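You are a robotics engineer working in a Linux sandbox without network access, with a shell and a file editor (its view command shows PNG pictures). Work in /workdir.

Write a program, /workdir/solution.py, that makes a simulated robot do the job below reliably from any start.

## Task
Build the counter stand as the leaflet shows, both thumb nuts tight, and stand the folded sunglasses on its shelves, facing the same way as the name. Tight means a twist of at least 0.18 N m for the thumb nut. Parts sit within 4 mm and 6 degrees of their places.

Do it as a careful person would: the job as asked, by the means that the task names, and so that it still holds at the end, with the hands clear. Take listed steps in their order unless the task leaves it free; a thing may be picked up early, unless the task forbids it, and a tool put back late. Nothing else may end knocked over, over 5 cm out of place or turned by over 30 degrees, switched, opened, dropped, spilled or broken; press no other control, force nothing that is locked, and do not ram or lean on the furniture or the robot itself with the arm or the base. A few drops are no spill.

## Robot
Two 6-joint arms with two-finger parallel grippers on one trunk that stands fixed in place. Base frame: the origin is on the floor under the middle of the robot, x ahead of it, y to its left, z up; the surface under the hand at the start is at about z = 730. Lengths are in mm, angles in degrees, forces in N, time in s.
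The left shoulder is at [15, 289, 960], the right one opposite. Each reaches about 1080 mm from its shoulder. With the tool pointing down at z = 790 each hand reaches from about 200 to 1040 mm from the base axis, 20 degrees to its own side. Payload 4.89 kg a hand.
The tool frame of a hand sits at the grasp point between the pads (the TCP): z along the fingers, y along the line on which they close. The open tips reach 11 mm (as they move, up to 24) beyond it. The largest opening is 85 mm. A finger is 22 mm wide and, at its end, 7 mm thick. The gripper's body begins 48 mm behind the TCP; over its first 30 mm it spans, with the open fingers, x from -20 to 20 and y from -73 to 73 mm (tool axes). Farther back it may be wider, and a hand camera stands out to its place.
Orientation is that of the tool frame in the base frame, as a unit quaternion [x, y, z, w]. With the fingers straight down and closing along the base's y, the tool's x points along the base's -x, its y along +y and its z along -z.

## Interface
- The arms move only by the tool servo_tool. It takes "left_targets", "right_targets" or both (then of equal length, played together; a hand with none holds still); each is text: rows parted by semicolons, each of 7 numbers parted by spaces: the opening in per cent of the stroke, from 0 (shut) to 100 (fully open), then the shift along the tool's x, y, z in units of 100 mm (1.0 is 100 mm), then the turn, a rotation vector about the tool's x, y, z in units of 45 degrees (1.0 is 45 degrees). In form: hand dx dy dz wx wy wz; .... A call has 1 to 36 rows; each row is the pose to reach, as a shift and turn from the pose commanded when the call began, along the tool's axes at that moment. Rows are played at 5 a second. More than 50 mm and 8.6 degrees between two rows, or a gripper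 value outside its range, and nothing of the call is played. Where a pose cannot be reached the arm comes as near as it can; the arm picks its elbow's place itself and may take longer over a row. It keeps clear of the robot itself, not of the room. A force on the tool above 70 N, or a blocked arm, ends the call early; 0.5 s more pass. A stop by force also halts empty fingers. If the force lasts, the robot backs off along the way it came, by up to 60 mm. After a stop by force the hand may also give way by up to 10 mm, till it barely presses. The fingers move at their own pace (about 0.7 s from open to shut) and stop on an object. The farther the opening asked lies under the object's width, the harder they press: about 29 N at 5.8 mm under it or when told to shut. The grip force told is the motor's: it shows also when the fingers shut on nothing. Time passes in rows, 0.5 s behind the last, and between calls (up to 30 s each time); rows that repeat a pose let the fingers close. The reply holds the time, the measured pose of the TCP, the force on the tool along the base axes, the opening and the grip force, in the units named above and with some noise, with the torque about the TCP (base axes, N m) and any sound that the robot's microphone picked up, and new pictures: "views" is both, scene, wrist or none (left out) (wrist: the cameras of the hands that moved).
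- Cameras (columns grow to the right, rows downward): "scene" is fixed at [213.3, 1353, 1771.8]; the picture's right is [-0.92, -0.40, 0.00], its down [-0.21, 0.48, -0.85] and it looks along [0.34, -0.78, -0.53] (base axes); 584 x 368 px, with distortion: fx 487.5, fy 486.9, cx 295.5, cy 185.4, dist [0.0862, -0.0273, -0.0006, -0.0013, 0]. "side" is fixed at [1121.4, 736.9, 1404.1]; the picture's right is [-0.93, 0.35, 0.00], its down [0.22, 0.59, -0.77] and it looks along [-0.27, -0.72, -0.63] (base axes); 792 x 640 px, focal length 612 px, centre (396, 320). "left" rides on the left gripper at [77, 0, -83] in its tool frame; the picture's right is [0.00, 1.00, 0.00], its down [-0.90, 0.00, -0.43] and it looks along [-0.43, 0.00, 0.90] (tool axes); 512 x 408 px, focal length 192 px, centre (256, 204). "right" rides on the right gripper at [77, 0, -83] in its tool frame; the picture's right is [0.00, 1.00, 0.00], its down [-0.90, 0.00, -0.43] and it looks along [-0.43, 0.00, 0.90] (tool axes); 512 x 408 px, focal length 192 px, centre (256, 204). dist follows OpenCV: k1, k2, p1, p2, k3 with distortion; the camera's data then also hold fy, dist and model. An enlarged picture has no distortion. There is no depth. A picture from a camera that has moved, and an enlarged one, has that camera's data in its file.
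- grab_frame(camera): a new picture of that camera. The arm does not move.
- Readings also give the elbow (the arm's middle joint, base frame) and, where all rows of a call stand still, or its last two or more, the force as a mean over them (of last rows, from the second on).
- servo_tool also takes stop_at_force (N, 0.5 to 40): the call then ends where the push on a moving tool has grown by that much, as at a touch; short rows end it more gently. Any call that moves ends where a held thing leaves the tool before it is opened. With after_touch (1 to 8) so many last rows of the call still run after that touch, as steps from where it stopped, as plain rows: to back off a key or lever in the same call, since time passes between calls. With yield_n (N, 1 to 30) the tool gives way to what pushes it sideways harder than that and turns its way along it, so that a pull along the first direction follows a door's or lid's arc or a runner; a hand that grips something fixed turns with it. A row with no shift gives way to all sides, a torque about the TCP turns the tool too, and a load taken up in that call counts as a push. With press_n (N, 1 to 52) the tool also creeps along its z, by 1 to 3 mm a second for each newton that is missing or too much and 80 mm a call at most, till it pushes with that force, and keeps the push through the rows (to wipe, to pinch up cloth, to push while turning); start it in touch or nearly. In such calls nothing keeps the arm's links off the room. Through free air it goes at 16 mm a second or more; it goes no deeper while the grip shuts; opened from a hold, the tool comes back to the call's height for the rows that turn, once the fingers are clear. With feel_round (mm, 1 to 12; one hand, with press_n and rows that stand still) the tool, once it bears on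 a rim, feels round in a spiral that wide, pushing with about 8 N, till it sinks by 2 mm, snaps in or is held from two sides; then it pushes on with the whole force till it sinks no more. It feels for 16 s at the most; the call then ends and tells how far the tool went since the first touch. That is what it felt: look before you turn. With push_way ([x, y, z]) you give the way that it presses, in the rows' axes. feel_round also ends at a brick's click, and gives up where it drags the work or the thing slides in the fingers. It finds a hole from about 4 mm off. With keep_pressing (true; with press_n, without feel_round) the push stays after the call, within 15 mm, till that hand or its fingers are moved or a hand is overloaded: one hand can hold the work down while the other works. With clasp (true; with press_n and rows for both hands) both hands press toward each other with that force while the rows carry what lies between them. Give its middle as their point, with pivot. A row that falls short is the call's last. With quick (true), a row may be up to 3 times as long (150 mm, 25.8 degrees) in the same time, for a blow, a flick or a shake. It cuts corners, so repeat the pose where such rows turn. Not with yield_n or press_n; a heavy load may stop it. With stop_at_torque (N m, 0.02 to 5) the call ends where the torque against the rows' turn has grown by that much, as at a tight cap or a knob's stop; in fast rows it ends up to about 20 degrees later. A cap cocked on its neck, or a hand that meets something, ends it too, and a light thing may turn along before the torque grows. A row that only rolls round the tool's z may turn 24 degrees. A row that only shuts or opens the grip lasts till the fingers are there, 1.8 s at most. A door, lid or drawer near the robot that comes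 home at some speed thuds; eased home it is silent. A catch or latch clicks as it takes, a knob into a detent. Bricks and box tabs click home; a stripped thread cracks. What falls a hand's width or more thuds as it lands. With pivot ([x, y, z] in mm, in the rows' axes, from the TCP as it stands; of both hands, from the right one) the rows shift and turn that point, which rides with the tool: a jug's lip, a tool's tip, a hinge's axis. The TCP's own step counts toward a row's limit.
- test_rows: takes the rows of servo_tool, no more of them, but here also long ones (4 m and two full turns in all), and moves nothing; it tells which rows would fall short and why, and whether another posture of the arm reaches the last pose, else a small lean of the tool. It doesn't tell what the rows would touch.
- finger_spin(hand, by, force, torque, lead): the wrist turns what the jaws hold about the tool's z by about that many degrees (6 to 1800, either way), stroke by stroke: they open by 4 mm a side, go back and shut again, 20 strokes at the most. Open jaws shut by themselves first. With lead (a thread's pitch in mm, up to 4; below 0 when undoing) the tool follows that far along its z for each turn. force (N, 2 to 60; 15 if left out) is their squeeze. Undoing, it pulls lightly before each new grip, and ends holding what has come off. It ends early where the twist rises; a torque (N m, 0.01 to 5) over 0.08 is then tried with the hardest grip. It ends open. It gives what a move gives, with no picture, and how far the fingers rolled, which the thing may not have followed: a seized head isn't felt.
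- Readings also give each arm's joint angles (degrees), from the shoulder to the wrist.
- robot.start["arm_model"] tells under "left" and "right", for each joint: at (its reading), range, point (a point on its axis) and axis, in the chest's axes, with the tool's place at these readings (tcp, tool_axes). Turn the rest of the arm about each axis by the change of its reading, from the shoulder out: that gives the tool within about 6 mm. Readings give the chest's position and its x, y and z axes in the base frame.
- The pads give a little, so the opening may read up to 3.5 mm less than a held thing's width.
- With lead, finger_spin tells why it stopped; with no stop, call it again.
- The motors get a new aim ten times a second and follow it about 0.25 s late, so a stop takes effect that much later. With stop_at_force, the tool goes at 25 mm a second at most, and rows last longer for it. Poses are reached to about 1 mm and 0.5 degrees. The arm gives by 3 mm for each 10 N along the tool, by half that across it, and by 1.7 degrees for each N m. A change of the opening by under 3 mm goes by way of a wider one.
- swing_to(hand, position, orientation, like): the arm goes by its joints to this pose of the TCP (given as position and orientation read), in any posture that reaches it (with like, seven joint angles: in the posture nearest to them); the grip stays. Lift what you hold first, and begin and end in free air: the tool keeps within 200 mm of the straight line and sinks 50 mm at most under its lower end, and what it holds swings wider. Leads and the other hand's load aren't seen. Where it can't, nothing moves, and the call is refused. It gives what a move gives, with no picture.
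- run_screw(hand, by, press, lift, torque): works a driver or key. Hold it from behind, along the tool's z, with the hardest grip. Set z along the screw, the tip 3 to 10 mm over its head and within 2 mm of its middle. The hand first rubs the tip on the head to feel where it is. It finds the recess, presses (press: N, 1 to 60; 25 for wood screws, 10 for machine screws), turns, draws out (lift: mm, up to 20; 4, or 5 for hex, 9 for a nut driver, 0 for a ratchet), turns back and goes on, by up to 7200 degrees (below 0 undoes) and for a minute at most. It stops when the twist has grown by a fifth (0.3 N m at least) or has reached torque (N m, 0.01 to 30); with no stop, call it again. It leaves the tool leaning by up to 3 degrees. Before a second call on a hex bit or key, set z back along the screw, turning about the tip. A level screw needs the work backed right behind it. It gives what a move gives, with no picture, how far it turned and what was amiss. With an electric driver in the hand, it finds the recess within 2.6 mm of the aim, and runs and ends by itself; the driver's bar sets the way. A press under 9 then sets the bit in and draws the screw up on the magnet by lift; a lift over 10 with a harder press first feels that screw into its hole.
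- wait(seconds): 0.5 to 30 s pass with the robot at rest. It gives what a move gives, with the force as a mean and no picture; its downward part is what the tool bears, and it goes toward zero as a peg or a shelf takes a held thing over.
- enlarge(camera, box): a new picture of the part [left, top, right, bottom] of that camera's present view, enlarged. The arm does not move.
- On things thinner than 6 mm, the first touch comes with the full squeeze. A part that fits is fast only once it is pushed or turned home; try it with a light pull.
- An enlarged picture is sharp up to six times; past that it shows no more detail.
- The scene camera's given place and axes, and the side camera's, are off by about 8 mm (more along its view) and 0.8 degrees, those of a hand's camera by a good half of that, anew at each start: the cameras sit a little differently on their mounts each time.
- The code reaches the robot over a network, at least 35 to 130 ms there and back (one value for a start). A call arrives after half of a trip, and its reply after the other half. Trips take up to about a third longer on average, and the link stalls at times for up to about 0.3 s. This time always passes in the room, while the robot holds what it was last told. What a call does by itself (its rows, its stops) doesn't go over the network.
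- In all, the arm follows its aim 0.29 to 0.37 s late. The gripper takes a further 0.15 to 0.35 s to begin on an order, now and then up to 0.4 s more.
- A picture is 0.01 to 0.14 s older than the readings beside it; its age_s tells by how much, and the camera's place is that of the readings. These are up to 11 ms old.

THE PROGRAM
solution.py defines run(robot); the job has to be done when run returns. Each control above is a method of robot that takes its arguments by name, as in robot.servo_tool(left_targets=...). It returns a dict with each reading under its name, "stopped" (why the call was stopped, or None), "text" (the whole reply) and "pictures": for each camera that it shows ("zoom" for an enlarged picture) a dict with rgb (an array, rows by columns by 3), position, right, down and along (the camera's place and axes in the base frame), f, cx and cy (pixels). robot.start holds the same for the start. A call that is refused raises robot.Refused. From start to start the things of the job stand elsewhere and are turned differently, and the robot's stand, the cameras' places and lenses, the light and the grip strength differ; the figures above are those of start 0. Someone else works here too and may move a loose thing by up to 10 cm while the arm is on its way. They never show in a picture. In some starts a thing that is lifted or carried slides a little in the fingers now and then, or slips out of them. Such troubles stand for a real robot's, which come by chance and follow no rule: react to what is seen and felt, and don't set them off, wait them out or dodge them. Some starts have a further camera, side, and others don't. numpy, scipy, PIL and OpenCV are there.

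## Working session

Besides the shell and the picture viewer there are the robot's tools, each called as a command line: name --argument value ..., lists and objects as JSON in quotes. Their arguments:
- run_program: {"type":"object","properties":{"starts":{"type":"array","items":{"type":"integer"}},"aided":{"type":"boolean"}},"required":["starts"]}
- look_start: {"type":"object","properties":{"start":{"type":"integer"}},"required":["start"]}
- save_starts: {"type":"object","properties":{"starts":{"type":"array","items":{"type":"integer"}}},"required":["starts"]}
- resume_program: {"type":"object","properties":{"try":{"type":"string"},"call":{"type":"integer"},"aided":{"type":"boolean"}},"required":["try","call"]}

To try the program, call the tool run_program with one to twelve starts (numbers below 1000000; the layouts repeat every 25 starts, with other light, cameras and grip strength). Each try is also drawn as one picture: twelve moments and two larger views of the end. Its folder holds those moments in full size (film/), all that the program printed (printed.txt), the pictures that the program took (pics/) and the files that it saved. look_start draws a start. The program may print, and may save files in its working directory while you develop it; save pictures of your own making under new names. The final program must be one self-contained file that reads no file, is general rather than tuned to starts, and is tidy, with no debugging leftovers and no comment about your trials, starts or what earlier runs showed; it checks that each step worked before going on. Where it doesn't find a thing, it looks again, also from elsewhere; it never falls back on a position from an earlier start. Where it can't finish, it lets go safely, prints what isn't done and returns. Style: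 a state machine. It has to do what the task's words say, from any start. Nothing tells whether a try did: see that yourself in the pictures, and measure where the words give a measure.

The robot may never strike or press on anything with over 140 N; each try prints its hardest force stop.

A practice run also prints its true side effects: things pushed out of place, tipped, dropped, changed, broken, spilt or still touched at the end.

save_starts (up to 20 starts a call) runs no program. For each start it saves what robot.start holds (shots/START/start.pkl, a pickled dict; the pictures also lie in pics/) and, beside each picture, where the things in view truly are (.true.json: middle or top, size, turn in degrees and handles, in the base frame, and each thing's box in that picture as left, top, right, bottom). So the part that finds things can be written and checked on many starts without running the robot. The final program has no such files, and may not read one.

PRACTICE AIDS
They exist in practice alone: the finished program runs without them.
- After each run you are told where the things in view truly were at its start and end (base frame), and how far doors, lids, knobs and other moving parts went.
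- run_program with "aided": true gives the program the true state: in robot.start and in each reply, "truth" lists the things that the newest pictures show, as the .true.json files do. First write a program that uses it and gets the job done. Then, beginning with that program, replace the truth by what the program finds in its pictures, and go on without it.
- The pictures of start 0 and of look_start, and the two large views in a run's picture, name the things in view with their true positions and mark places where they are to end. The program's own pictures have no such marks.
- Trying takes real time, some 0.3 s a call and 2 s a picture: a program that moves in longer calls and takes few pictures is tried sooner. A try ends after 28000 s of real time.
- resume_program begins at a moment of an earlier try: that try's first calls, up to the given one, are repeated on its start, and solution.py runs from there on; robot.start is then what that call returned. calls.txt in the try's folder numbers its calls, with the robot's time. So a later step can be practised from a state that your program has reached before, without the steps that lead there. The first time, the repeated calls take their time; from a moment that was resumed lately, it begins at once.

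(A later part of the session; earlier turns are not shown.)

run_program --starts '[537,538,539,540,541,542,543,544,545,546,547,549]'

```text
start 537: the program ran to its end; ended at 1046 s after 615 calls; force stops 0; side effects: none; picture: runs/040_start537/film.png
truly, at the start (base frame, mm): concrete foot middle [846.0, 35.0, 748.0], turned -89.0 degrees; short maple post middle [701.0, 360.0, 787.0], turned -70.0 degrees; small shelf middle [751.0, -281.0, 740.0], turned 71.0 degrees; sample sunglasses middle [697.0, 101.0, 752.0], turned -110.0 degrees; long maple post middle [732.0, 275.0, 814.0], turned -70.0 degrees; small shelf middle [938.0, -301.0, 740.0], turned -96.0 degrees; sample sunglasses middle [636.0, -98.0, 751.0], turned -94.0 degrees; grooved upright middle [772.0, 385.0, 825.0], turned -70.0 degrees; grooved upright middle [803.0, 301.0, 825.0], turned 110.0 degrees; mirror panel middle [861.0, 370.0, 801.0], turned -70.0 degrees; name board middle [1103.0, -280.0, 746.0], turned -56.0 degrees; thumb nut middle [640.0, -319.0, 738.0], turned -57.0 degrees; thumb nut middle [866.0, -365.0, 738.0], turned 95.0 degrees; white sample sunglasses right temple middle [650.0, -103.0, 756.0], turned to 87.6 degrees (shut 88.0, open 0.0); white sample sunglasses left temple middle [645.0, -94.0, 756.0], turned to 88.0 degrees (shut 88.0, open 0.0); orange sample sunglasses left temple middle [707.0, 101.0, 757.0], turned to 88.0 degrees (shut 88.0, open 0.0)
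truly, at the end (base frame, mm): concrete foot middle [846.0, 35.0, 748.0], turned -89.0 degrees; short maple post middle [838.0, 123.0, 789.0], turned -89.0 degrees; small shelf middle [817.0, 123.0, 818.0], turned -89.0 degrees; sample sunglasses middle [795.0, 123.0, 835.0], turned -89.0 degrees; long maple post middle [840.0, -53.0, 816.0], turned -89.0 degrees; small shelf middle [818.0, -53.0, 873.0], turned -90.0 degrees; sample sunglasses middle [797.0, -54.0, 889.0], turned -89.0 degrees; grooved upright middle [894.0, 97.0, 827.0], turned -89.0 degrees; grooved upright middle [895.0, -27.0, 827.0], turned 91.0 degrees; mirror panel middle [894.0, 35.0, 831.0], turned -89.0 degrees; name board middle [894.0, 36.0, 920.0], turned -89.0 degrees; thumb nut middle [837.0, 123.0, 836.0], turned -21.0 degrees; thumb nut middle [838.0, -53.0, 891.0], turned -1.0 degrees
truly, parts that move: white sample sunglasses right temple turns from 88 (shut) to 0 (open) degrees: 87.6 at the start, 87.6 to 87.9 on the way, 87.6 at the end; white sample sunglasses left temple turns from 88 (shut) to 0 (open) degrees: 88 at the start, 88 to 88 on the way, 88 at the end; orange sample sunglasses left temple turns from 88 (shut) to 0 (open) degrees: 88 at the start, 88 to 88 on the way, 88 at the end; orange sample sunglasses right temple turns from 88 (shut) to 0 (open) degrees: 87.6 at the start, 87.6 to 88 on the way, 87.6 at the end
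The stand is built and the sunglasses stand on it.

start 538: the program ran to its end; ended at 1105 s after 621 calls; force stops 0; side effects: none; picture: runs/040_start538/film.png
truly, at the start (base frame, mm): concrete foot middle [852.0, -59.0, 748.0], turned -91.0 degrees; short maple post middle [767.0, 261.0, 787.0], turned -67.0 degrees; small shelf middle [748.0, -479.0, 740.0], turned -5.0 degrees; sample sunglasses middle [714.0, -53.0, 752.0], turned -86.0 degrees; long maple post middle [802.0, 179.0, 814.0], turned -67.0 degrees; small shelf middle [1050.0, -390.0, 740.0], turned -111.0 degrees; sample sunglasses middle [664.0, -154.0, 751.0], turned -103.0 degrees; grooved upright middle [836.0, 291.0, 825.0], turned -67.0 degrees; grooved upright middle [871.0, 208.0, 825.0], turned 113.0 degrees; mirror panel middle [926.0, 279.0, 801.0], turned -67.0 degrees; name board middle [1037.0, -149.0, 746.0], turned 72.0 degrees; thumb nut middle [840.0, -333.0, 738.0], turned -179.0 degrees; thumb nut middle [723.0, -366.0, 738.0], turned 132.0 degrees; drilled block middle [851.0, 248.0, 743.0], turned -67.0 degrees; orange sample sunglasses left temple middle [723.0, -49.0, 757.0], turned to 88.0 degrees (shut 88.0, open 0.0); orange sample sunglasses right temple middle [729.0, -56.0, 757.0], turned to 87.6 degrees (shut 88.0, open 0.0)
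truly, at the end (base frame, mm): concrete foot middle [852.0, -59.0, 748.0], turned -91.0 degrees; short maple post middle [847.0, 29.0, 789.0], turned -91.0 degrees; small shelf middle [825.0, 29.0, 818.0], turned -91.0 degrees; sample sunglasses middle [804.0, 30.0, 835.0], turned -92.0 degrees; long maple post middle [843.0, -147.0, 816.0], turned -91.0 degrees; small shelf middle [821.0, -147.0, 873.0], turned -91.0 degrees; sample sunglasses middle [801.0, -146.0, 889.0], turned -90.0 degrees; grooved upright middle [901.0, 2.0, 827.0], turned -91.0 degrees; grooved upright middle [899.0, -122.0, 827.0], turned 89.0 degrees; mirror panel middle [899.0, -60.0, 831.0], turned -91.0 degrees; name board middle [900.0, -60.0, 920.0], turned -91.0 degrees; thumb nut middle [841.0, -147.0, 891.0], turned -68.0 degrees; thumb nut middle [846.0, 29.0, 836.0], turned -160.0 degrees
truly, parts that move: orange sample sunglasses left temple turns from 88 (shut) to 0 (open) degrees: 88 at the start, 88 to 88 on the way, 88 at the end; orange sample sunglasses right temple turns from 88 (shut) to 0 (open) degrees: 87.6 at the start, 87.6 to 87.6 on the way, 87.6 at the end; white sample sunglasses right temple turns from 88 (shut) to 0 (open) degrees: 87.6 at the start, 87.6 to 88 on the way, 87.6 at the end; white sample sunglasses left temple turns from 88 (shut) to 0 (open) degrees: 88 at the start, 88 to 88 on the way, 88 at the end
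mount: the nut slipped out of the hand
The stand is built and the sunglasses stand on it.

start 539: the program ran to its end; ended at 1389 s after 733 calls; force stops 0; side effects: none; picture: runs/040_start539/film.png
truly, at the start (base frame, mm): concrete foot middle [836.0, -34.0, 748.0], turned 80.0 degrees; short maple post middle [762.0, 294.0, 787.0], turned -73.0 degrees; small shelf middle [778.0, -378.0, 740.0], turned -107.0 degrees; sample sunglasses middle [664.0, 87.0, 752.0], turned -80.0 degrees; long maple post middle [788.0, 207.0, 814.0], turned -73.0 degrees; small shelf middle [1021.0, -56.0, 740.0], turned -60.0 degrees; sample sunglasses middle [706.0, -146.0, 751.0], turned -85.0 degrees; grooved upright middle [834.0, 315.0, 825.0], turned -73.0 degrees; grooved upright middle [860.0, 229.0, 825.0], turned 107.0 degrees; mirror panel middle [922.0, 294.0, 801.0], turned -73.0 degrees; name board middle [1032.0, -299.0, 746.0], turned -85.0 degrees; thumb nut middle [682.0, -440.0, 738.0], turned -27.0 degrees; thumb nut middle [916.0, -264.0, 738.0], turned 154.0 degrees; orange sample sunglasses left temple middle [672.0, 92.0, 757.0], turned to 88.0 degrees (shut 88.0, open 0.0); orange sample sunglasses right temple middle [678.0, 86.0, 757.0], turned to 87.6 degrees (shut 88.0, open 0.0); white sample sunglasses left temple middle [715.0, -141.0, 756.0], turned to 88.0 degrees (shut 88.0, open 0.0)
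truly, at the end (base frame, mm): concrete foot middle [836.0, -34.0, 748.0], turned 80.0 degrees; short maple post middle [827.0, -122.0, 789.0], turned -100.0 degrees; small shelf middle [849.0, -125.0, 818.0], turned 80.0 degrees; sample sunglasses middle [869.0, -128.0, 835.0], turned 81.0 degrees; long maple post middle [860.0, 52.0, 816.0], turned 170.0 degrees; small shelf middle [882.0, 48.0, 873.0], turned 79.0 degrees; sample sunglasses middle [902.0, 43.0, 889.0], turned 81.0 degrees; grooved upright middle [778.0, -86.0, 827.0], turned 80.0 degrees; grooved upright middle [800.0, 36.0, 827.0], turned -100.0 degrees; mirror panel middle [788.0, -26.0, 831.0], turned -100.0 degrees; name board middle [789.0, -25.0, 920.0], turned 80.0 degrees; thumb nut middle [862.0, 52.0, 891.0], turned 145.0 degrees; thumb nut middle [829.0, -122.0, 836.0], turned -141.0 degrees
truly, parts that move: orange sample sunglasses left temple turns from 88 (shut) to 0 (open) degrees: 88 at the start, 88 to 88 on the way, 88 at the end; orange sample sunglasses right temple turns from 88 (shut) to 0 (open) degrees: 87.6 at the start, 87.6 to 88 on the way, 87.6 at the end; white sample sunglasses left temple turns from 88 (shut) to 0 (open) degrees: 88 at the start, 88 to 88 on the way, 88 at the end; white sample sunglasses right temple turns from 88 (shut) to 0 (open) degrees: 87.6 at the start, 87.6 to 88 on the way, 87.6 at the end
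put_down: the shelf slipped out of the hand
take: the upright slipped out of the hand
mount: the upright slipped out of the hand
The stand is built and the sunglasses stand on it.

start 540: the program ran to its end; ended at 1125 s after 620 calls; force stops 0; side effects: none; picture: runs/040_start540/film.png
truly, at the start (base frame, mm): concrete foot middle [893.0, -100.0, 748.0], turned -78.0 degrees; short maple post middle [697.0, 288.0, 787.0], turned -93.0 degrees; small shelf middle [765.0, -440.0, 740.0], turned -58.0 degrees; sample sunglasses middle [733.0, 62.0, 752.0], turned -77.0 degrees; long maple post middle [692.0, 199.0, 814.0], turned -93.0 degrees; small shelf middle [951.0, -414.0, 740.0], turned -105.0 degrees; sample sunglasses middle [678.0, -145.0, 751.0], turned -130.0 degrees; grooved upright middle [772.0, 284.0, 825.0], turned -93.0 degrees; grooved upright middle [767.0, 195.0, 825.0], turned 87.0 degrees; mirror panel middle [848.0, 235.0, 801.0], turned -93.0 degrees; name board middle [1099.0, -220.0, 746.0], turned -156.0 degrees; thumb nut middle [725.0, -268.0, 738.0], turned -16.0 degrees; thumb nut middle [673.0, -311.0, 738.0], turned 138.0 degrees; drilled block middle [766.0, 240.0, 743.0], turned -93.0 degrees; white sample sunglasses right temple middle [687.0, -157.0, 756.0], turned to 87.6 degrees (shut 88.0, open 0.0); white sample sunglasses left temple middle [687.0, -148.0, 756.0], turned to 88.0 degrees (shut 88.0, open 0.0)
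truly, at the end (base frame, mm): concrete foot middle [893.0, -100.0, 748.0], turned -78.0 degrees; short maple post middle [867.0, -15.0, 789.0], turned -168.0 degrees; small shelf middle [882.0, -191.0, 873.0], turned -78.0 degrees; sample sunglasses middle [827.0, -25.0, 835.0], turned -77.0 degrees; long maple post middle [904.0, -187.0, 816.0], turned -78.0 degrees; small shelf middle [846.0, -20.0, 818.0], turned -78.0 degrees; sample sunglasses middle [866.0, -196.0, 890.0], turned -75.0 degrees; grooved upright middle [927.0, -29.0, 827.0], turned -78.0 degrees; grooved upright middle [953.0, -150.0, 827.0], turned 102.0 degrees; mirror panel middle [940.0, -90.0, 831.0], turned -78.0 degrees; name board middle [940.0, -90.0, 920.0], turned -77.0 degrees; thumb nut middle [902.0, -186.0, 891.0], turned -101.0 degrees; thumb nut middle [866.0, -15.0, 836.0], turned -147.0 degrees
truly, parts that move: white sample sunglasses right temple turns from 88 (shut) to 0 (open) degrees: 87.6 at the start, 87.6 to 88 on the way, 87.6 at the end; white sample sunglasses left temple turns from 88 (shut) to 0 (open) degrees: 88 at the start, 88 to 88 on the way, 88 at the end; orange sample sunglasses right temple turns from 88 (shut) to 0 (open) degrees: 87.6 at the start, 87.6 to 88 on the way, 87.6 at the end; orange sample sunglasses left temple turns from 88 (shut) to 0 (open) degrees: 88 at the start, 88 to 88 on the way, 88 at the end
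take: the shelf slipped out of the hand
The stand is built and the sunglasses stand on it.

start 541: the program ran to its end; ended at 1143 s after 634 calls; force stops 0; side effects: none; picture: runs/040_start541/film.png
truly, at the start (base frame, mm): concrete foot middle [822.0, 32.0, 748.0], turned -101.0 degrees; short maple post middle [756.0, 418.0, 787.0], turned -107.0 degrees; small shelf middle [1040.0, -257.0, 740.0], turned -19.0 degrees; sample sunglasses middle [658.0, 61.0, 752.0], turned -59.0 degrees; long maple post middle [730.0, 332.0, 814.0], turned -107.0 degrees; small shelf middle [824.0, -283.0, 740.0], turned -86.0 degrees; sample sunglasses middle [675.0, -116.0, 751.0], turned -77.0 degrees; grooved upright middle [828.0, 396.0, 825.0], turned -107.0 degrees; grooved upright middle [802.0, 310.0, 825.0], turned 73.0 degrees; mirror panel middle [890.0, 331.0, 801.0], turned -107.0 degrees; name board middle [1022.0, -82.0, 746.0], turned -64.0 degrees; thumb nut middle [673.0, -244.0, 738.0], turned 36.0 degrees; thumb nut middle [883.0, -437.0, 738.0], turned -110.0 degrees; white sample sunglasses right temple middle [689.0, -117.0, 756.0], turned to 87.6 degrees (shut 88.0, open 0.0); white sample sunglasses left temple middle [682.0, -110.0, 756.0], turned to 88.0 degrees (shut 88.0, open 0.0); orange sample sunglasses left temple middle [663.0, 69.0, 757.0], turned to 88.0 degrees (shut 88.0, open 0.0)
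truly, at the end (base frame, mm): concrete foot middle [822.0, 32.0, 748.0], turned -101.0 degrees; short maple post middle [833.0, 119.0, 789.0], turned -101.0 degrees; small shelf middle [776.0, -48.0, 873.0], turned -102.0 degrees; sample sunglasses middle [791.0, 126.0, 835.0], turned -101.0 degrees; long maple post middle [797.0, -53.0, 816.0], turned 169.0 degrees; small shelf middle [812.0, 124.0, 818.0], turned -102.0 degrees; sample sunglasses middle [756.0, -46.0, 889.0], turned -101.0 degrees; grooved upright middle [881.0, 83.0, 827.0], turned -102.0 degrees; grooved upright middle [857.0, -39.0, 827.0], turned 79.0 degrees; mirror panel middle [869.0, 21.0, 831.0], turned 79.0 degrees; name board middle [870.0, 22.0, 920.0], turned -101.0 degrees; thumb nut middle [832.0, 120.0, 836.0], turned 106.0 degrees; thumb nut middle [796.0, -52.0, 891.0], turned 169.0 degrees
truly, parts that move: white sample sunglasses right temple turns from 88 (shut) to 0 (open) degrees: 87.6 at the start, 87.6 to 87.9 on the way, 87.6 at the end; white sample sunglasses left temple turns from 88 (shut) to 0 (open) degrees: 88 at the start, 88 to 88 on the way, 88 at the end; orange sample sunglasses left temple turns from 88 (shut) to 0 (open) degrees: 88 at the start, 88 to 88 on the way, 88 at the end; orange sample sunglasses right temple turns from 88 (shut) to 0 (open) degrees: 87.6 at the start, 87.6 to 88 on the way, 87.6 at the end
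put_down: the shelf slipped out of the hand
The stand is built and the sunglasses stand on it.

start 542: the program ran to its end; ended at 1156 s after 688 calls; force stops 0; side effects: none; picture: runs/040_start542/film.png
truly, at the start (base frame, mm): concrete foot middle [938.0, -152.0, 748.0], turned 177.0 degrees; short maple post middle [758.0, 99.0, 787.0], turned -64.0 degrees; small shelf middle [790.0, -474.0, 740.0], turned 90.0 degrees; sample sunglasses middle [644.0, -11.0, 752.0], turned -102.0 degrees; long maple post middle [798.0, 19.0, 814.0], turned -64.0 degrees; small shelf middle [941.0, -404.0, 740.0], turned -77.0 degrees; sample sunglasses middle [679.0, -246.0, 751.0], turned -81.0 degrees; grooved upright middle [825.0, 132.0, 825.0], turned -64.0 degrees; grooved upright middle [865.0, 52.0, 825.0], turned 116.0 degrees; mirror panel middle [916.0, 127.0, 801.0], turned -64.0 degrees; name board middle [1078.0, -375.0, 746.0], turned -90.0 degrees; thumb nut middle [708.0, -497.0, 738.0], turned -26.0 degrees; thumb nut middle [728.0, -201.0, 738.0], turned 39.0 degrees; white sample sunglasses left temple middle [687.0, -240.0, 756.0], turned to 88.0 degrees (shut 88.0, open 0.0); white sample sunglasses right temple middle [693.0, -247.0, 756.0], turned to 87.6 degrees (shut 88.0, open 0.0); orange sample sunglasses left temple middle [654.0, -9.0, 757.0], turned to 88.0 degrees (shut 88.0, open 0.0)
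truly, at the end (base frame, mm): concrete foot middle [938.0, -152.0, 748.0], turned 177.0 degrees; short maple post middle [1026.0, -150.0, 789.0], turned -93.0 degrees; small shelf middle [1027.0, -128.0, 818.0], turned 177.0 degrees; sample sunglasses middle [1029.0, -107.0, 835.0], turned 177.0 degrees; long maple post middle [851.0, -141.0, 816.0], turned 177.0 degrees; small shelf middle [852.0, -119.0, 873.0], turned 177.0 degrees; sample sunglasses middle [852.0, -98.0, 889.0], turned 178.0 degrees; grooved upright middle [998.0, -203.0, 827.0], turned 177.0 degrees; grooved upright middle [874.0, -198.0, 827.0], turned -3.0 degrees; mirror panel middle [936.0, -200.0, 831.0], turned 178.0 degrees; name board middle [935.0, -200.0, 920.0], turned 177.0 degrees; thumb nut middle [1026.0, -148.0, 836.0], turned -16.0 degrees; thumb nut middle [851.0, -139.0, 891.0], turned 31.0 degrees
truly, parts that move: white sample sunglasses left temple turns from 88 (shut) to 0 (open) degrees: 88 at the start, 88 to 88 on the way, 88 at the end; white sample sunglasses right temple turns from 88 (shut) to 0 (open) degrees: 87.6 at the start, 87.6 to 88 on the way, 87.6 at the end; orange sample sunglasses left temple turns from 88 (shut) to 0 (open) degrees: 88 at the start, 88 to 88 on the way, 88 at the end; orange sample sunglasses right temple turns from 88 (shut) to 0 (open) degrees: 87.6 at the start, 87.6 to 88 on the way, 87.6 at the end
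mount: the board has shifted in the hand
The stand is built and the sunglasses stand on it.

start 543: the program ran to its end; ended at 1056 s after 609 calls; force stops 0; side effects: none; picture: runs/040_start543/film.png
truly, at the start (base frame, mm): concrete foot middle [865.0, -101.0, 748.0], turned -94.0 degrees; short maple post middle [816.0, 304.0, 787.0], turned -98.0 degrees; small shelf middle [1068.0, -219.0, 740.0], turned -5.0 degrees; sample sunglasses middle [681.0, 18.0, 752.0], turned -85.0 degrees; long maple post middle [803.0, 215.0, 814.0], turned -98.0 degrees; small shelf middle [759.0, -548.0, 740.0], turned -101.0 degrees; sample sunglasses middle [654.0, -237.0, 751.0], turned -80.0 degrees; grooved upright middle [890.0, 293.0, 825.0], turned -98.0 degrees; grooved upright middle [877.0, 204.0, 825.0], turned 82.0 degrees; mirror panel middle [961.0, 237.0, 801.0], turned -98.0 degrees; name board middle [1023.0, -403.0, 746.0], turned -127.0 degrees; thumb nut middle [731.0, -75.0, 738.0], turned 55.0 degrees; thumb nut middle [721.0, -304.0, 738.0], turned 9.0 degrees; white sample sunglasses right temple middle [669.0, -239.0, 756.0], turned to 87.6 degrees (shut 88.0, open 0.0); white sample sunglasses left temple middle [662.0, -232.0, 756.0], turned to 88.0 degrees (shut 88.0, open 0.0); orange sample sunglasses left temple middle [689.0, 22.0, 757.0], turned to 88.0 degrees (shut 88.0, open 0.0)
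truly, at the end (base frame, mm): concrete foot middle [865.0, -101.0, 748.0], turned -94.0 degrees; short maple post middle [864.0, -12.0, 789.0], turned -94.0 degrees; small shelf middle [829.0, -186.0, 873.0], turned -94.0 degrees; sample sunglasses middle [822.0, -10.0, 835.0], turned -93.0 degrees; long maple post middle [851.0, -188.0, 816.0], turned -94.0 degrees; small shelf middle [843.0, -11.0, 818.0], turned -94.0 degrees; sample sunglasses middle [809.0, -185.0, 889.0], turned -93.0 degrees; grooved upright middle [917.0, -42.0, 827.0], turned -94.0 degrees; grooved upright middle [908.0, -166.0, 827.0], turned 86.0 degrees; mirror panel middle [912.0, -103.0, 831.0], turned -94.0 degrees; name board middle [913.0, -105.0, 920.0], turned -94.0 degrees; thumb nut middle [849.0, -188.0, 891.0], turned 108.0 degrees; thumb nut middle [863.0, -12.0, 836.0], turned 86.0 degrees
truly, parts that move: white sample sunglasses right temple turns from 88 (shut) to 0 (open) degrees: 87.6 at the start, 87.6 to 88 on the way, 87.6 at the end; white sample sunglasses left temple turns from 88 (shut) to 0 (open) degrees: 88 at the start, 88 to 88 on the way, 88 at the end; orange sample sunglasses left temple turns from 88 (shut) to 0 (open) degrees: 88 at the start, 88 to 88 on the way, 88 at the end; orange sample sunglasses right temple turns from 88 (shut) to 0 (open) degrees: 87.6 at the start, 87.6 to 88 on the way, 87.6 at the end
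take: the right hand met something
The stand is built and the sunglasses stand on it.

start 544: the program ran to its end; ended at 1119 s after 625 calls; force stops 0; side effects: none; picture: runs/040_start544/film.png
truly, at the start (base frame, mm): concrete foot middle [825.0, 22.0, 748.0], turned -92.0 degrees; short maple post middle [719.0, 422.0, 787.0], turned -114.0 degrees; small shelf middle [1002.0, -97.0, 740.0], turned 12.0 degrees; sample sunglasses middle [699.0, 84.0, 752.0], turned -97.0 degrees; long maple post middle [682.0, 340.0, 814.0], turned -114.0 degrees; small shelf middle [1047.0, -292.0, 740.0], turned 90.0 degrees; sample sunglasses middle [669.0, -126.0, 751.0], turned -127.0 degrees; grooved upright middle [787.0, 391.0, 825.0], turned -114.0 degrees; grooved upright middle [750.0, 309.0, 825.0], turned 66.0 degrees; mirror panel middle [840.0, 318.0, 801.0], turned -114.0 degrees; name board middle [921.0, -334.0, 746.0], turned 127.0 degrees; thumb nut middle [640.0, 147.0, 738.0], turned -128.0 degrees; thumb nut middle [788.0, -266.0, 738.0], turned -108.0 degrees; drilled block middle [766.0, 352.0, 743.0], turned -114.0 degrees; orange sample sunglasses left temple middle [709.0, 86.0, 757.0], turned to 88.0 degrees (shut 88.0, open 0.0); orange sample sunglasses right temple middle [713.0, 78.0, 757.0], turned to 87.6 degrees (shut 88.0, open 0.0)
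truly, at the end (base frame, mm): concrete foot middle [825.0, 22.0, 748.0], turned -92.0 degrees; short maple post middle [820.0, 111.0, 789.0], turned -92.0 degrees; small shelf middle [792.0, -64.0, 873.0], turned -92.0 degrees; sample sunglasses middle [778.0, 113.0, 835.0], turned -91.0 degrees; long maple post middle [814.0, -65.0, 816.0], turned -92.0 degrees; small shelf middle [799.0, 111.0, 818.0], turned -92.0 degrees; sample sunglasses middle [775.0, -64.0, 890.0], turned -89.0 degrees; grooved upright middle [874.0, 83.0, 827.0], turned -92.0 degrees; grooved upright middle [870.0, -41.0, 827.0], turned 88.0 degrees; mirror panel middle [872.0, 21.0, 831.0], turned 88.0 degrees; name board middle [872.0, 21.0, 920.0], turned -92.0 degrees; thumb nut middle [819.0, 111.0, 836.0], turned 152.0 degrees; thumb nut middle [812.0, -64.0, 891.0], turned 20.0 degrees
truly, parts that move: orange sample sunglasses left temple turns from 88 (shut) to 0 (open) degrees: 88 at the start, 88 to 88 on the way, 88 at the end; orange sample sunglasses right temple turns from 88 (shut) to 0 (open) degrees: 87.6 at the start, 87.6 to 87.8 on the way, 87.6 at the end; white sample sunglasses right temple turns from 88 (shut) to 0 (open) degrees: 87.6 at the start, 87.6 to 88 on the way, 87.6 at the end; white sample sunglasses left temple turns from 88 (shut) to 0 (open) degrees: 88 at the start, 88 to 88 on the way, 88 at the end
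take: the shelf slipped out of the hand
The stand is built and the sunglasses stand on it.

start 545: the program ran to its end; ended at 1062 s after 612 calls; force stops 0; side effects: none; picture: runs/040_start545/film.png
truly, at the start (base frame, mm): concrete foot middle [842.0, -26.0, 748.0], turned -92.0 degrees; short maple post middle [684.0, 345.0, 787.0], turned -63.0 degrees; small shelf middle [1003.0, -6.0, 740.0], turned 88.0 degrees; sample sunglasses middle [635.0, 68.0, 752.0], turned -88.0 degrees; long maple post middle [724.0, 264.0, 814.0], turned -63.0 degrees; small shelf middle [777.0, -383.0, 740.0], turned 78.0 degrees; sample sunglasses middle [677.0, -12.0, 751.0], turned -84.0 degrees; grooved upright middle [751.0, 378.0, 825.0], turned -63.0 degrees; grooved upright middle [791.0, 298.0, 825.0], turned 117.0 degrees; mirror panel middle [842.0, 373.0, 801.0], turned -63.0 degrees; name board middle [1009.0, -194.0, 746.0], turned 124.0 degrees; thumb nut middle [734.0, 21.0, 738.0], turned 91.0 degrees; thumb nut middle [649.0, -266.0, 738.0], turned 174.0 degrees; drilled block middle [769.0, 336.0, 743.0], turned -63.0 degrees; orange sample sunglasses left temple middle [644.0, 72.0, 757.0], turned to 88.0 degrees (shut 88.0, open 0.0); orange sample sunglasses right temple middle [650.0, 65.0, 757.0], turned to 87.6 degrees (shut 88.0, open 0.0)
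truly, at the end (base frame, mm): concrete foot middle [842.0, -26.0, 748.0], turned -92.0 degrees; short maple post middle [838.0, 63.0, 789.0], turned -92.0 degrees; small shelf middle [809.0, -112.0, 873.0], turned -92.0 degrees; sample sunglasses middle [795.0, 63.0, 835.0], turned -92.0 degrees; long maple post middle [831.0, -113.0, 816.0], turned -92.0 degrees; small shelf middle [816.0, 64.0, 818.0], turned -92.0 degrees; sample sunglasses middle [788.0, -111.0, 889.0], turned -91.0 degrees; grooved upright middle [891.0, 35.0, 827.0], turned -92.0 degrees; grooved upright middle [887.0, -89.0, 827.0], turned 88.0 degrees; mirror panel middle [889.0, -26.0, 831.0], turned -92.0 degrees; name board middle [889.0, -28.0, 920.0], turned -92.0 degrees; thumb nut middle [836.0, 63.0, 836.0], turned 143.0 degrees; thumb nut middle [829.0, -113.0, 891.0], turned -150.0 degrees
truly, parts that move: orange sample sunglasses left temple turns from 88 (shut) to 0 (open) degrees: 88 at the start, 88 to 88 on the way, 88 at the end; orange sample sunglasses right temple turns from 88 (shut) to 0 (open) degrees: 87.6 at the start, 87.6 to 87.6 on the way, 87.6 at the end; white sample sunglasses right temple turns from 88 (shut) to 0 (open) degrees: 87.6 at the start, 87.6 to 88 on the way, 87.6 at the end; white sample sunglasses left temple turns from 88 (shut) to 0 (open) degrees: 88 at the start, 88 to 88 on the way, 88 at the end
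take: the shelf is no longer between the fingers
The stand is built and the sunglasses stand on it.

start 546: the program ran to its end; ended at 987 s after 584 calls; force stops 0; side effects: none; picture: runs/040_start546/film.png
truly, at the start (base frame, mm): concrete foot middle [859.0, -79.0, 748.0], turned -92.0 degrees; short maple post middle [784.0, 283.0, 787.0], turned -78.0 degrees; small shelf middle [1051.0, -166.0, 740.0], turned 14.0 degrees; sample sunglasses middle [671.0, -4.0, 752.0], turned -76.0 degrees; long maple post middle [802.0, 195.0, 814.0], turned -78.0 degrees; small shelf middle [858.0, -347.0, 740.0], turned 93.0 degrees; sample sunglasses middle [742.0, -313.0, 751.0], turned -95.0 degrees; grooved upright middle [858.0, 298.0, 825.0], turned -78.0 degrees; grooved upright middle [876.0, 210.0, 825.0], turned 102.0 degrees; mirror panel middle [944.0, 270.0, 801.0], turned -78.0 degrees; name board middle [800.0, -534.0, 746.0], turned -44.0 degrees; thumb nut middle [749.0, -181.0, 738.0], turned 154.0 degrees; thumb nut middle [681.0, -314.0, 738.0], turned 48.0 degrees; drilled block middle [864.0, 254.0, 743.0], turned -78.0 degrees; orange sample sunglasses left temple middle [678.0, 1.0, 757.0], turned to 88.0 degrees (shut 88.0, open 0.0); orange sample sunglasses right temple middle [686.0, -5.0, 757.0], turned to 87.6 degrees (shut 88.0, open 0.0)
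truly, at the end (base frame, mm): concrete foot middle [859.0, -79.0, 748.0], turned -92.0 degrees; short maple post middle [855.0, 10.0, 789.0], turned 178.0 degrees; small shelf middle [826.0, -166.0, 873.0], turned -92.0 degrees; sample sunglasses middle [813.0, 11.0, 835.0], turned -91.0 degrees; long maple post middle [848.0, -166.0, 816.0], turned -92.0 degrees; small shelf middle [834.0, 11.0, 818.0], turned -92.0 degrees; sample sunglasses middle [806.0, -165.0, 889.0], turned -92.0 degrees; grooved upright middle [909.0, -19.0, 827.0], turned -92.0 degrees; grooved upright middle [905.0, -143.0, 827.0], turned 88.0 degrees; mirror panel middle [906.0, -80.0, 831.0], turned -92.0 degrees; name board middle [906.0, -80.0, 920.0], turned -92.0 degrees; thumb nut middle [854.0, 10.0, 836.0], turned 169.0 degrees; thumb nut middle [846.0, -166.0, 891.0], turned 4.0 degrees
truly, parts that move: orange sample sunglasses left temple turns from 88 (shut) to 0 (open) degrees: 88 at the start, 88 to 88 on the way, 88 at the end; orange sample sunglasses right temple turns from 88 (shut) to 0 (open) degrees: 87.6 at the start, 87.6 to 88 on the way, 87.6 at the end; white sample sunglasses left temple turns from 88 (shut) to 0 (open) degrees: 88 at the start, 88 to 88 on the way, 88 at the end; white sample sunglasses right temple turns from 88 (shut) to 0 (open) degrees: 87.6 at the start, 87.6 to 88 on the way, 87.6 at the end
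The stand is built and the sunglasses stand on it.

start 547: the program ran to its end; ended at 1161 s after 706 calls; force stops 0; side effects: none; picture: runs/040_start547/film.png
truly, at the start (base frame, mm): concrete foot middle [827.0, -128.0, 748.0], turned 89.0 degrees; short maple post middle [859.0, 307.0, 787.0], turned -128.0 degrees; small shelf middle [1095.0, -220.0, 740.0], turned 84.0 degrees; sample sunglasses middle [715.0, 58.0, 752.0], turned -101.0 degrees; long maple post middle [803.0, 236.0, 814.0], turned -128.0 degrees; small shelf middle [871.0, -409.0, 740.0], turned -100.0 degrees; sample sunglasses middle [695.0, -146.0, 751.0], turned -117.0 degrees; grooved upright middle [918.0, 261.0, 825.0], turned -128.0 degrees; grooved upright middle [862.0, 190.0, 825.0], turned 52.0 degrees; mirror panel middle [952.0, 177.0, 801.0], turned -128.0 degrees; name board middle [968.0, -367.0, 746.0], turned -90.0 degrees; thumb nut middle [637.0, 4.0, 738.0], turned -44.0 degrees; thumb nut middle [676.0, -422.0, 738.0], turned -108.0 degrees; orange sample sunglasses left temple middle [725.0, 60.0, 757.0], turned to 88.0 degrees (shut 88.0, open 0.0); orange sample sunglasses right temple middle [728.0, 52.0, 757.0], turned to 87.6 degrees (shut 88.0, open 0.0); white sample sunglasses right temple middle [706.0, -156.0, 756.0], turned to 87.6 degrees (shut 88.0, open 0.0)
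truly, at the end (base frame, mm): concrete foot middle [827.0, -128.0, 748.0], turned 89.0 degrees; short maple post middle [833.0, -216.0, 789.0], turned -91.0 degrees; small shelf middle [858.0, -40.0, 873.0], turned 89.0 degrees; sample sunglasses middle [876.0, -218.0, 835.0], turned 90.0 degrees; long maple post middle [836.0, -40.0, 816.0], turned 179.0 degrees; small shelf middle [855.0, -216.0, 818.0], turned 89.0 degrees; sample sunglasses middle [879.0, -42.0, 889.0], turned 90.0 degrees; grooved upright middle [779.0, -189.0, 827.0], turned 89.0 degrees; grooved upright middle [780.0, -65.0, 827.0], turned -91.0 degrees; mirror panel middle [779.0, -127.0, 831.0], turned 90.0 degrees; name board middle [779.0, -127.0, 920.0], turned 89.0 degrees; thumb nut middle [838.0, -39.0, 891.0], turned 137.0 degrees; thumb nut middle [835.0, -216.0, 836.0], turned -93.0 degrees
truly, parts that move: orange sample sunglasses left temple turns from 88 (shut) to 0 (open) degrees: 88 at the start, 88 to 88 on the way, 88 at the end; orange sample sunglasses right temple turns from 88 (shut) to 0 (open) degrees: 87.6 at the start, 87.6 to 88 on the way, 87.6 at the end; white sample sunglasses right temple turns from 88 (shut) to 0 (open) degrees: 87.6 at the start, 87.6 to 88 on the way, 87.6 at the end; white sample sunglasses left temple turns from 88 (shut) to 0 (open) degrees: 88 at the start, 88 to 88 on the way, 88 at the end
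mount: the nut does not go into its place
The stand is built and the sunglasses stand on it.

start 549: the program ran to its end; ended at 991 s after 574 calls; force stops 0; side effects: none; picture: runs/040_start549/film.png
truly, at the start (base frame, mm): concrete foot middle [811.0, -22.0, 748.0], turned -82.0 degrees; short maple post middle [802.0, 349.0, 787.0], turned -101.0 degrees; small shelf middle [786.0, -334.0, 740.0], turned -101.0 degrees; sample sunglasses middle [683.0, 18.0, 752.0], turned -94.0 degrees; long maple post middle [784.0, 261.0, 814.0], turned -101.0 degrees; small shelf middle [923.0, -363.0, 740.0], turned -77.0 degrees; sample sunglasses middle [678.0, -158.0, 751.0], turned -92.0 degrees; grooved upright middle [875.0, 335.0, 825.0], turned -101.0 degrees; grooved upright middle [858.0, 246.0, 825.0], turned 79.0 degrees; mirror panel middle [944.0, 275.0, 801.0], turned -101.0 degrees; name board middle [1099.0, -254.0, 746.0], turned 78.0 degrees; thumb nut middle [633.0, 2.0, 738.0], turned 44.0 degrees; thumb nut middle [648.0, -479.0, 738.0], turned -93.0 degrees; orange sample sunglasses left temple middle [692.0, 22.0, 757.0], turned to 88.0 degrees (shut 88.0, open 0.0); orange sample sunglasses right temple middle [697.0, 14.0, 757.0], turned to 87.6 degrees (shut 88.0, open 0.0); white sample sunglasses right temple middle [692.0, -162.0, 756.0], turned to 87.6 degrees (shut 88.0, open 0.0)
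truly, at the end (base frame, mm): concrete foot middle [811.0, -22.0, 748.0], turned -82.0 degrees; short maple post middle [792.0, 65.0, 789.0], turned -82.0 degrees; small shelf middle [792.0, -112.0, 873.0], turned -83.0 degrees; sample sunglasses middle [750.0, 59.0, 835.0], turned -82.0 degrees; long maple post middle [814.0, -109.0, 816.0], turned -82.0 degrees; small shelf middle [771.0, 62.0, 818.0], turned -83.0 degrees; sample sunglasses middle [772.0, -116.0, 889.0], turned -83.0 degrees; grooved upright middle [850.0, 46.0, 827.0], turned -83.0 degrees; grooved upright middle [866.0, -77.0, 827.0], turned 98.0 degrees; mirror panel middle [858.0, -14.0, 831.0], turned 97.0 degrees; name board middle [859.0, -14.0, 920.0], turned -82.0 degrees; thumb nut middle [791.0, 65.0, 836.0], turned 118.0 degrees; thumb nut middle [813.0, -109.0, 891.0], turned -100.0 degrees
truly, parts that move: orange sample sunglasses left temple turns from 88 (shut) to 0 (open) degrees: 88 at the start, 88 to 88 on the way, 88 at the end; orange sample sunglasses right temple turns from 88 (shut) to 0 (open) degrees: 87.6 at the start, 87.6 to 88 on the way, 87.6 at the end; white sample sunglasses right temple turns from 88 (shut) to 0 (open) degrees: 87.6 at the start, 87.6 to 88 on the way, 87.6 at the end; white sample sunglasses left temple turns from 88 (shut) to 0 (open) degrees: 88 at the start, 88 to 88 on the way, 88 at the end
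The stand is built and the sunglasses stand on it.
```

```bash
cd /workdir; ls runs/040_start540 runs/040_start540/film; grep -n "^STEPS" -B22 -A16 src/c_parts.py; ls runs/040_start540/pics | tail -20; tail -32 runs/040_start540/calls.txt | cut -c1-220
```

```text
runs/040_start540:
calls.txt
film
film.png
pics
printed.txt
solution.py

runs/040_start540/film:
00_0s.png
01_47s.png
02_84s.png
03_123s.png
04_180s.png
05_258s.png
06_399s.png
07_547s.png
08_711s.png
09_836s.png
10_980s.png
11_1125s.png
367-
368-    def move_to(self, place):
369-        self.pose, self.carrier, self.rise = place.pose, place.carrier, place.rise
370-
371-
372-def stowed(block, pose):
373-    """The parts as they stand in the block, if it has this pose."""
374-    return [Thing(name, pose @ place, block, 26) for name, place in BLOCK_PLACES]
375-
376-
377-@dataclass(eq=False)
378-class Step:
379-    """One part going to its seat (in the foot's frame), which it enters `entry` higher up.
380-
381-    `supports` are the numbers of the steps whose parts it goes on, if not on the foot.
382-    """
383-    name: str
384-    seat: np.ndarray
385-    entry: float
386-    supports: tuple = ()
387-
388-
389:STEPS = [Step("short post", frame((-88, -6, 8)), 28), Step("long post", frame((88, -6, 8)), 28),
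390-         Step("shelf", frame((-88, -6, 78)), 31, (0,)), Step("shelf", frame((88, -6, 133)), 31, (1,)),
391-         Step("nut", frame((-88, -6, 98)), 11, (2,)), Step("nut", frame((88, -6, 153)), 11, (3,)),
392-         Step("upright", frame((-62, 48, 8)), 28), Step("upright", frame((62, 48, 8), 180 * Z), 28),
393-         Step("mirror", frame((0, 48, 36)), 150, (6, 7)), Step("board", frame((0, 48, 174)), 12, (6, 7)),
394-         Step("orange glasses", frame((-88, -48.5, 84)), 6, (2,)),
395-         Step("white glasses", frame((88, -48.5, 139)), 6, (3,))]
396-
397-
637_zoom.json
637_zoom.png
638_zoom.json
638_zoom.png
642_zoom.json
642_zoom.png
648_zoom.json
648_zoom.png
655_zoom.json
655_zoom.png
656_zoom.json
656_zoom.png
666_zoom.json
666_zoom.png
667_zoom.json
667_zoom.png
672_zoom.json
672_zoom.png
676_zoom.json
676_zoom.png
589 1066.4 s servo_tool
590 1068.3 s servo_tool
591 1069.4 s wait
592 1069.5 s enlarge
593 1071.0 s servo_tool
594 1072.4 s servo_tool
595 1073.6 s servo_tool
596 1077.5 s servo_tool
597 1082.5 s servo_tool
598 1083.5 s wait
599 1083.7 s enlarge
600 1083.8 s enlarge
601 1086.3 s servo_tool
602 1087.3 s servo_tool
603 1088.2 s servo_tool
604 1089.2 s servo_tool
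605 1091.3 s servo_tool
606 1092.7 s servo_tool
607 1094.5 s servo_tool
608 1095.6 s wait
609 1095.7 s enlarge
610 1095.8 s enlarge
611 1101.2 s servo_tool
612 1104.9 s servo_tool
613 1110.1 s servo_tool
614 1111.2 s wait
615 1111.3 s enlarge
616 1116.5 s servo_tool
617 1120.0 s servo_tool
618 1121.1 s wait
619 1121.2 s enlarge
620 1124.5 s servo_tool
```

View /workdir/runs/040_start540/film.png

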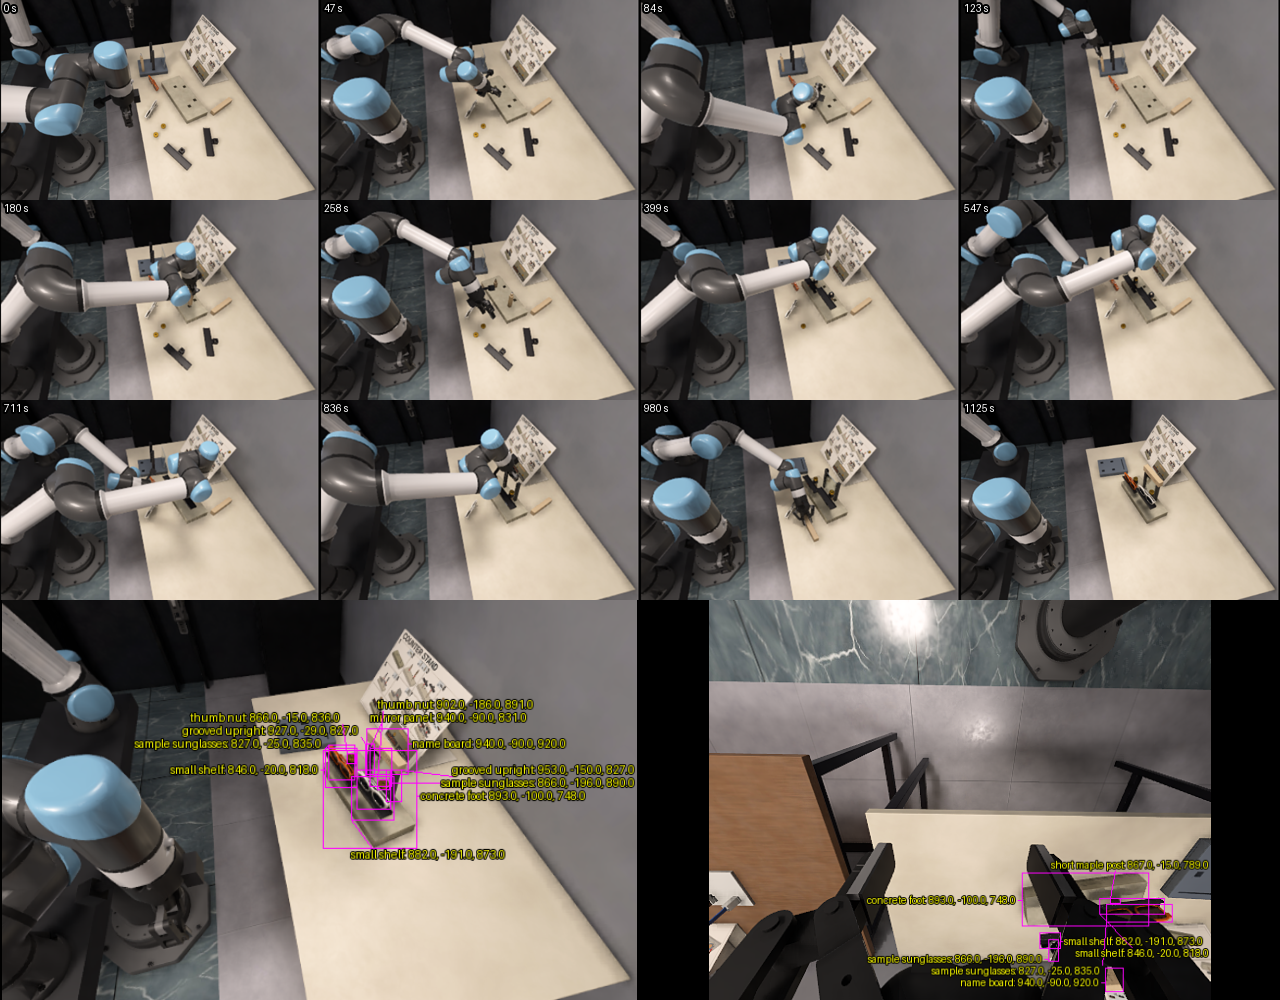

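```bash
cd /workdir; python3 - <<'E'
import cv2,glob,numpy as np
rows=[]
for s in (540,544,546):
    f=sorted(glob.glob(f'runs/040_start{s}/pics/*_zoom.png'))
    ims=[cv2.resize(cv2.imread(x),(400,319)) for x in [f[-8],f[-7],f[-6],f[-5],f[-4],f[-3],f[-2],f[-1]]]
    rows+= [np.hstack(ims[:4]),np.hstack(ims[4:])]
cv2.imwrite('/tmp/m.png',np.vstack(rows[:4]))
D={537:((846,35,-89),(795,123,-89),(797,-54,-89)),538:((852,-59,-91),(804,30,-92),(801,-146,-90)),539:((836,-34,80),(869,-128,81),(902,43,81)),540:((893,-100,-78),(827,-25,-77),(866,-196,-75)),541:((822,32,-101.4),(791,126,-101),(756,-46,-101)),542:((938,-152,177),(1029,-107,177),(852,-98,178)),543:((865,-101,-94),(822,-10,-93),(809,-185,-93)),544:((825,22,-92),(778,113,-91),(775,-64,-89)),545:((842,-26,-92),(795,63,-92),(788,-111,-91)),546:((859,-79,-92),(813,11,-91),(806,-165,-92)),547:((827,-128,89),(876,-218,90),(879,-42,90)),549:((811,-22,-82.5),(750,59,-82),(772,-116,-83))}
for s,(f,a,b) in D.items():
    c,n=np.cos(np.radians(f[2])),np.sin(np.radians(f[2]))
    print(s,[(round((g[0]-f[0])*c+(g[1]-f[1])*n,1),round(-(g[0]-f[0])*n+(g[1]-f[1])*c,1),g[2]-f[2]) for g in(a,b)])
E
grep -n "def glasses" -A32 src/c_parts.py; grep -n "def shelf" -A22 src/c_parts.py
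```

```text
537 [(np.float64(-88.9), np.float64(-49.5), 0), (np.float64(88.1), np.float64(-50.5), 0)]
538 [(np.float64(-88.1), np.float64(-49.5), -1), (np.float64(87.9), np.float64(-49.5), 1)]
539 [(np.float64(-86.8), np.float64(-48.8), 1), (np.float64(87.3), np.float64(-51.6), 1)]
540 [(np.float64(-87.1), np.float64(-49.0), 1), (np.float64(88.3), np.float64(-46.4), 3)]
541 [(np.float64(-86.0), np.float64(-49.0), 0.4000000000000057), (np.float64(89.5), np.float64(-49.3), 0.4000000000000057)]
542 [(np.float64(-88.5), np.float64(-49.7), 0), (np.float64(88.7), np.float64(-49.4), 1)]
543 [(np.float64(-87.8), np.float64(-49.2), 1), (np.float64(87.7), np.float64(-50.0), 1)]
544 [(np.float64(-89.3), np.float64(-50.1), 1), (np.float64(87.7), np.float64(-47.0), 3)]
545 [(np.float64(-87.3), np.float64(-50.1), 0), (np.float64(86.8), np.float64(-51.0), 1)]
546 [(np.float64(-88.3), np.float64(-49.1), 1), (np.float64(87.8), np.float64(-50.0), 0)]
547 [(np.float64(-89.1), np.float64(-50.6), 1), (np.float64(86.9), np.float64(-50.5), 1)]
549 [(np.float64(-88.3), np.float64(-49.9), 0.5), (np.float64(88.1), np.float64(-50.9), -0.5)]
186:def shelf():
187-    lips = [box(79, span, (6, 12)) for span in ((-54, -50.5), (-21.5, -18))]
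188-    solids = [box(12, 12, (0, 20)), box(13.3, (-18, 12), (0, 6)), box(79, (-54, -18), (0, 6)), *lips]
189-    grips = (grips_across(X, 24, [((0, 0, 14), 0)], [2, 6])
190-             + grips_across(Y, 66, [((0, -21, 8), 0)], [-1, 2, 5], 0.3)
191-             + grips_across(Y, 36, [((x, -36, 8), 0) for x in (-60, -36, 36, 60)], [-1, 2, 5], 3.0))
192-    return Shape(solids, "black", box_edges(solids, [box(6.2, 6.2, (0, 20))], 2.5), grips=grips)
193-
194-
195-def nut():
196-    grips = (grips_across(Y, 27.3, [((0, 0, 10), 0)], [5], 3.0, range(90, 271, 15))
197-             + grips_across(Y, 16.6, [((0, 0, 2), 0)], [2.2], 3.0, [180])
198-             + grips_across(Y, 27.3, [((0, 0, 15), 0)], [6], 2.0, [0]))
199-    for lean in range(-60, 61, 10):
200-        bite = (11 - 11 * np.sin(np.radians(abs(lean)))) / np.cos(np.radians(lean))
201-        grips += grips_across(Y, 27.3, [((0, 0, 15), 0)], [bite], abs(lean) / 40, [lean])
202-    rims = [(16, 13.7, Z, 1), (4.5, 13.7, -Z, 1), (0, 8.3, -Z, 1), (16, 3.2, Z, -1), (0, 3.2, -Z, -1)]
203-    edges = [rim_edges(z * Z, radius * X, radius * Y, facing, outer) for z, radius, facing, outer in rims]
204-    edges.append(limb_edges(13.7, range(6, 16)))
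205-    return Shape(prism(13.5, (4.5, 16)) + prism(8, (0, 4.5)), "brass", np.concatenate(edges),
206-                 hull=[box(13.6, 13.6, (5, 16)), box(9, 9, (0, 5))], grips=grips, symmetry=14)
207-
208-
```

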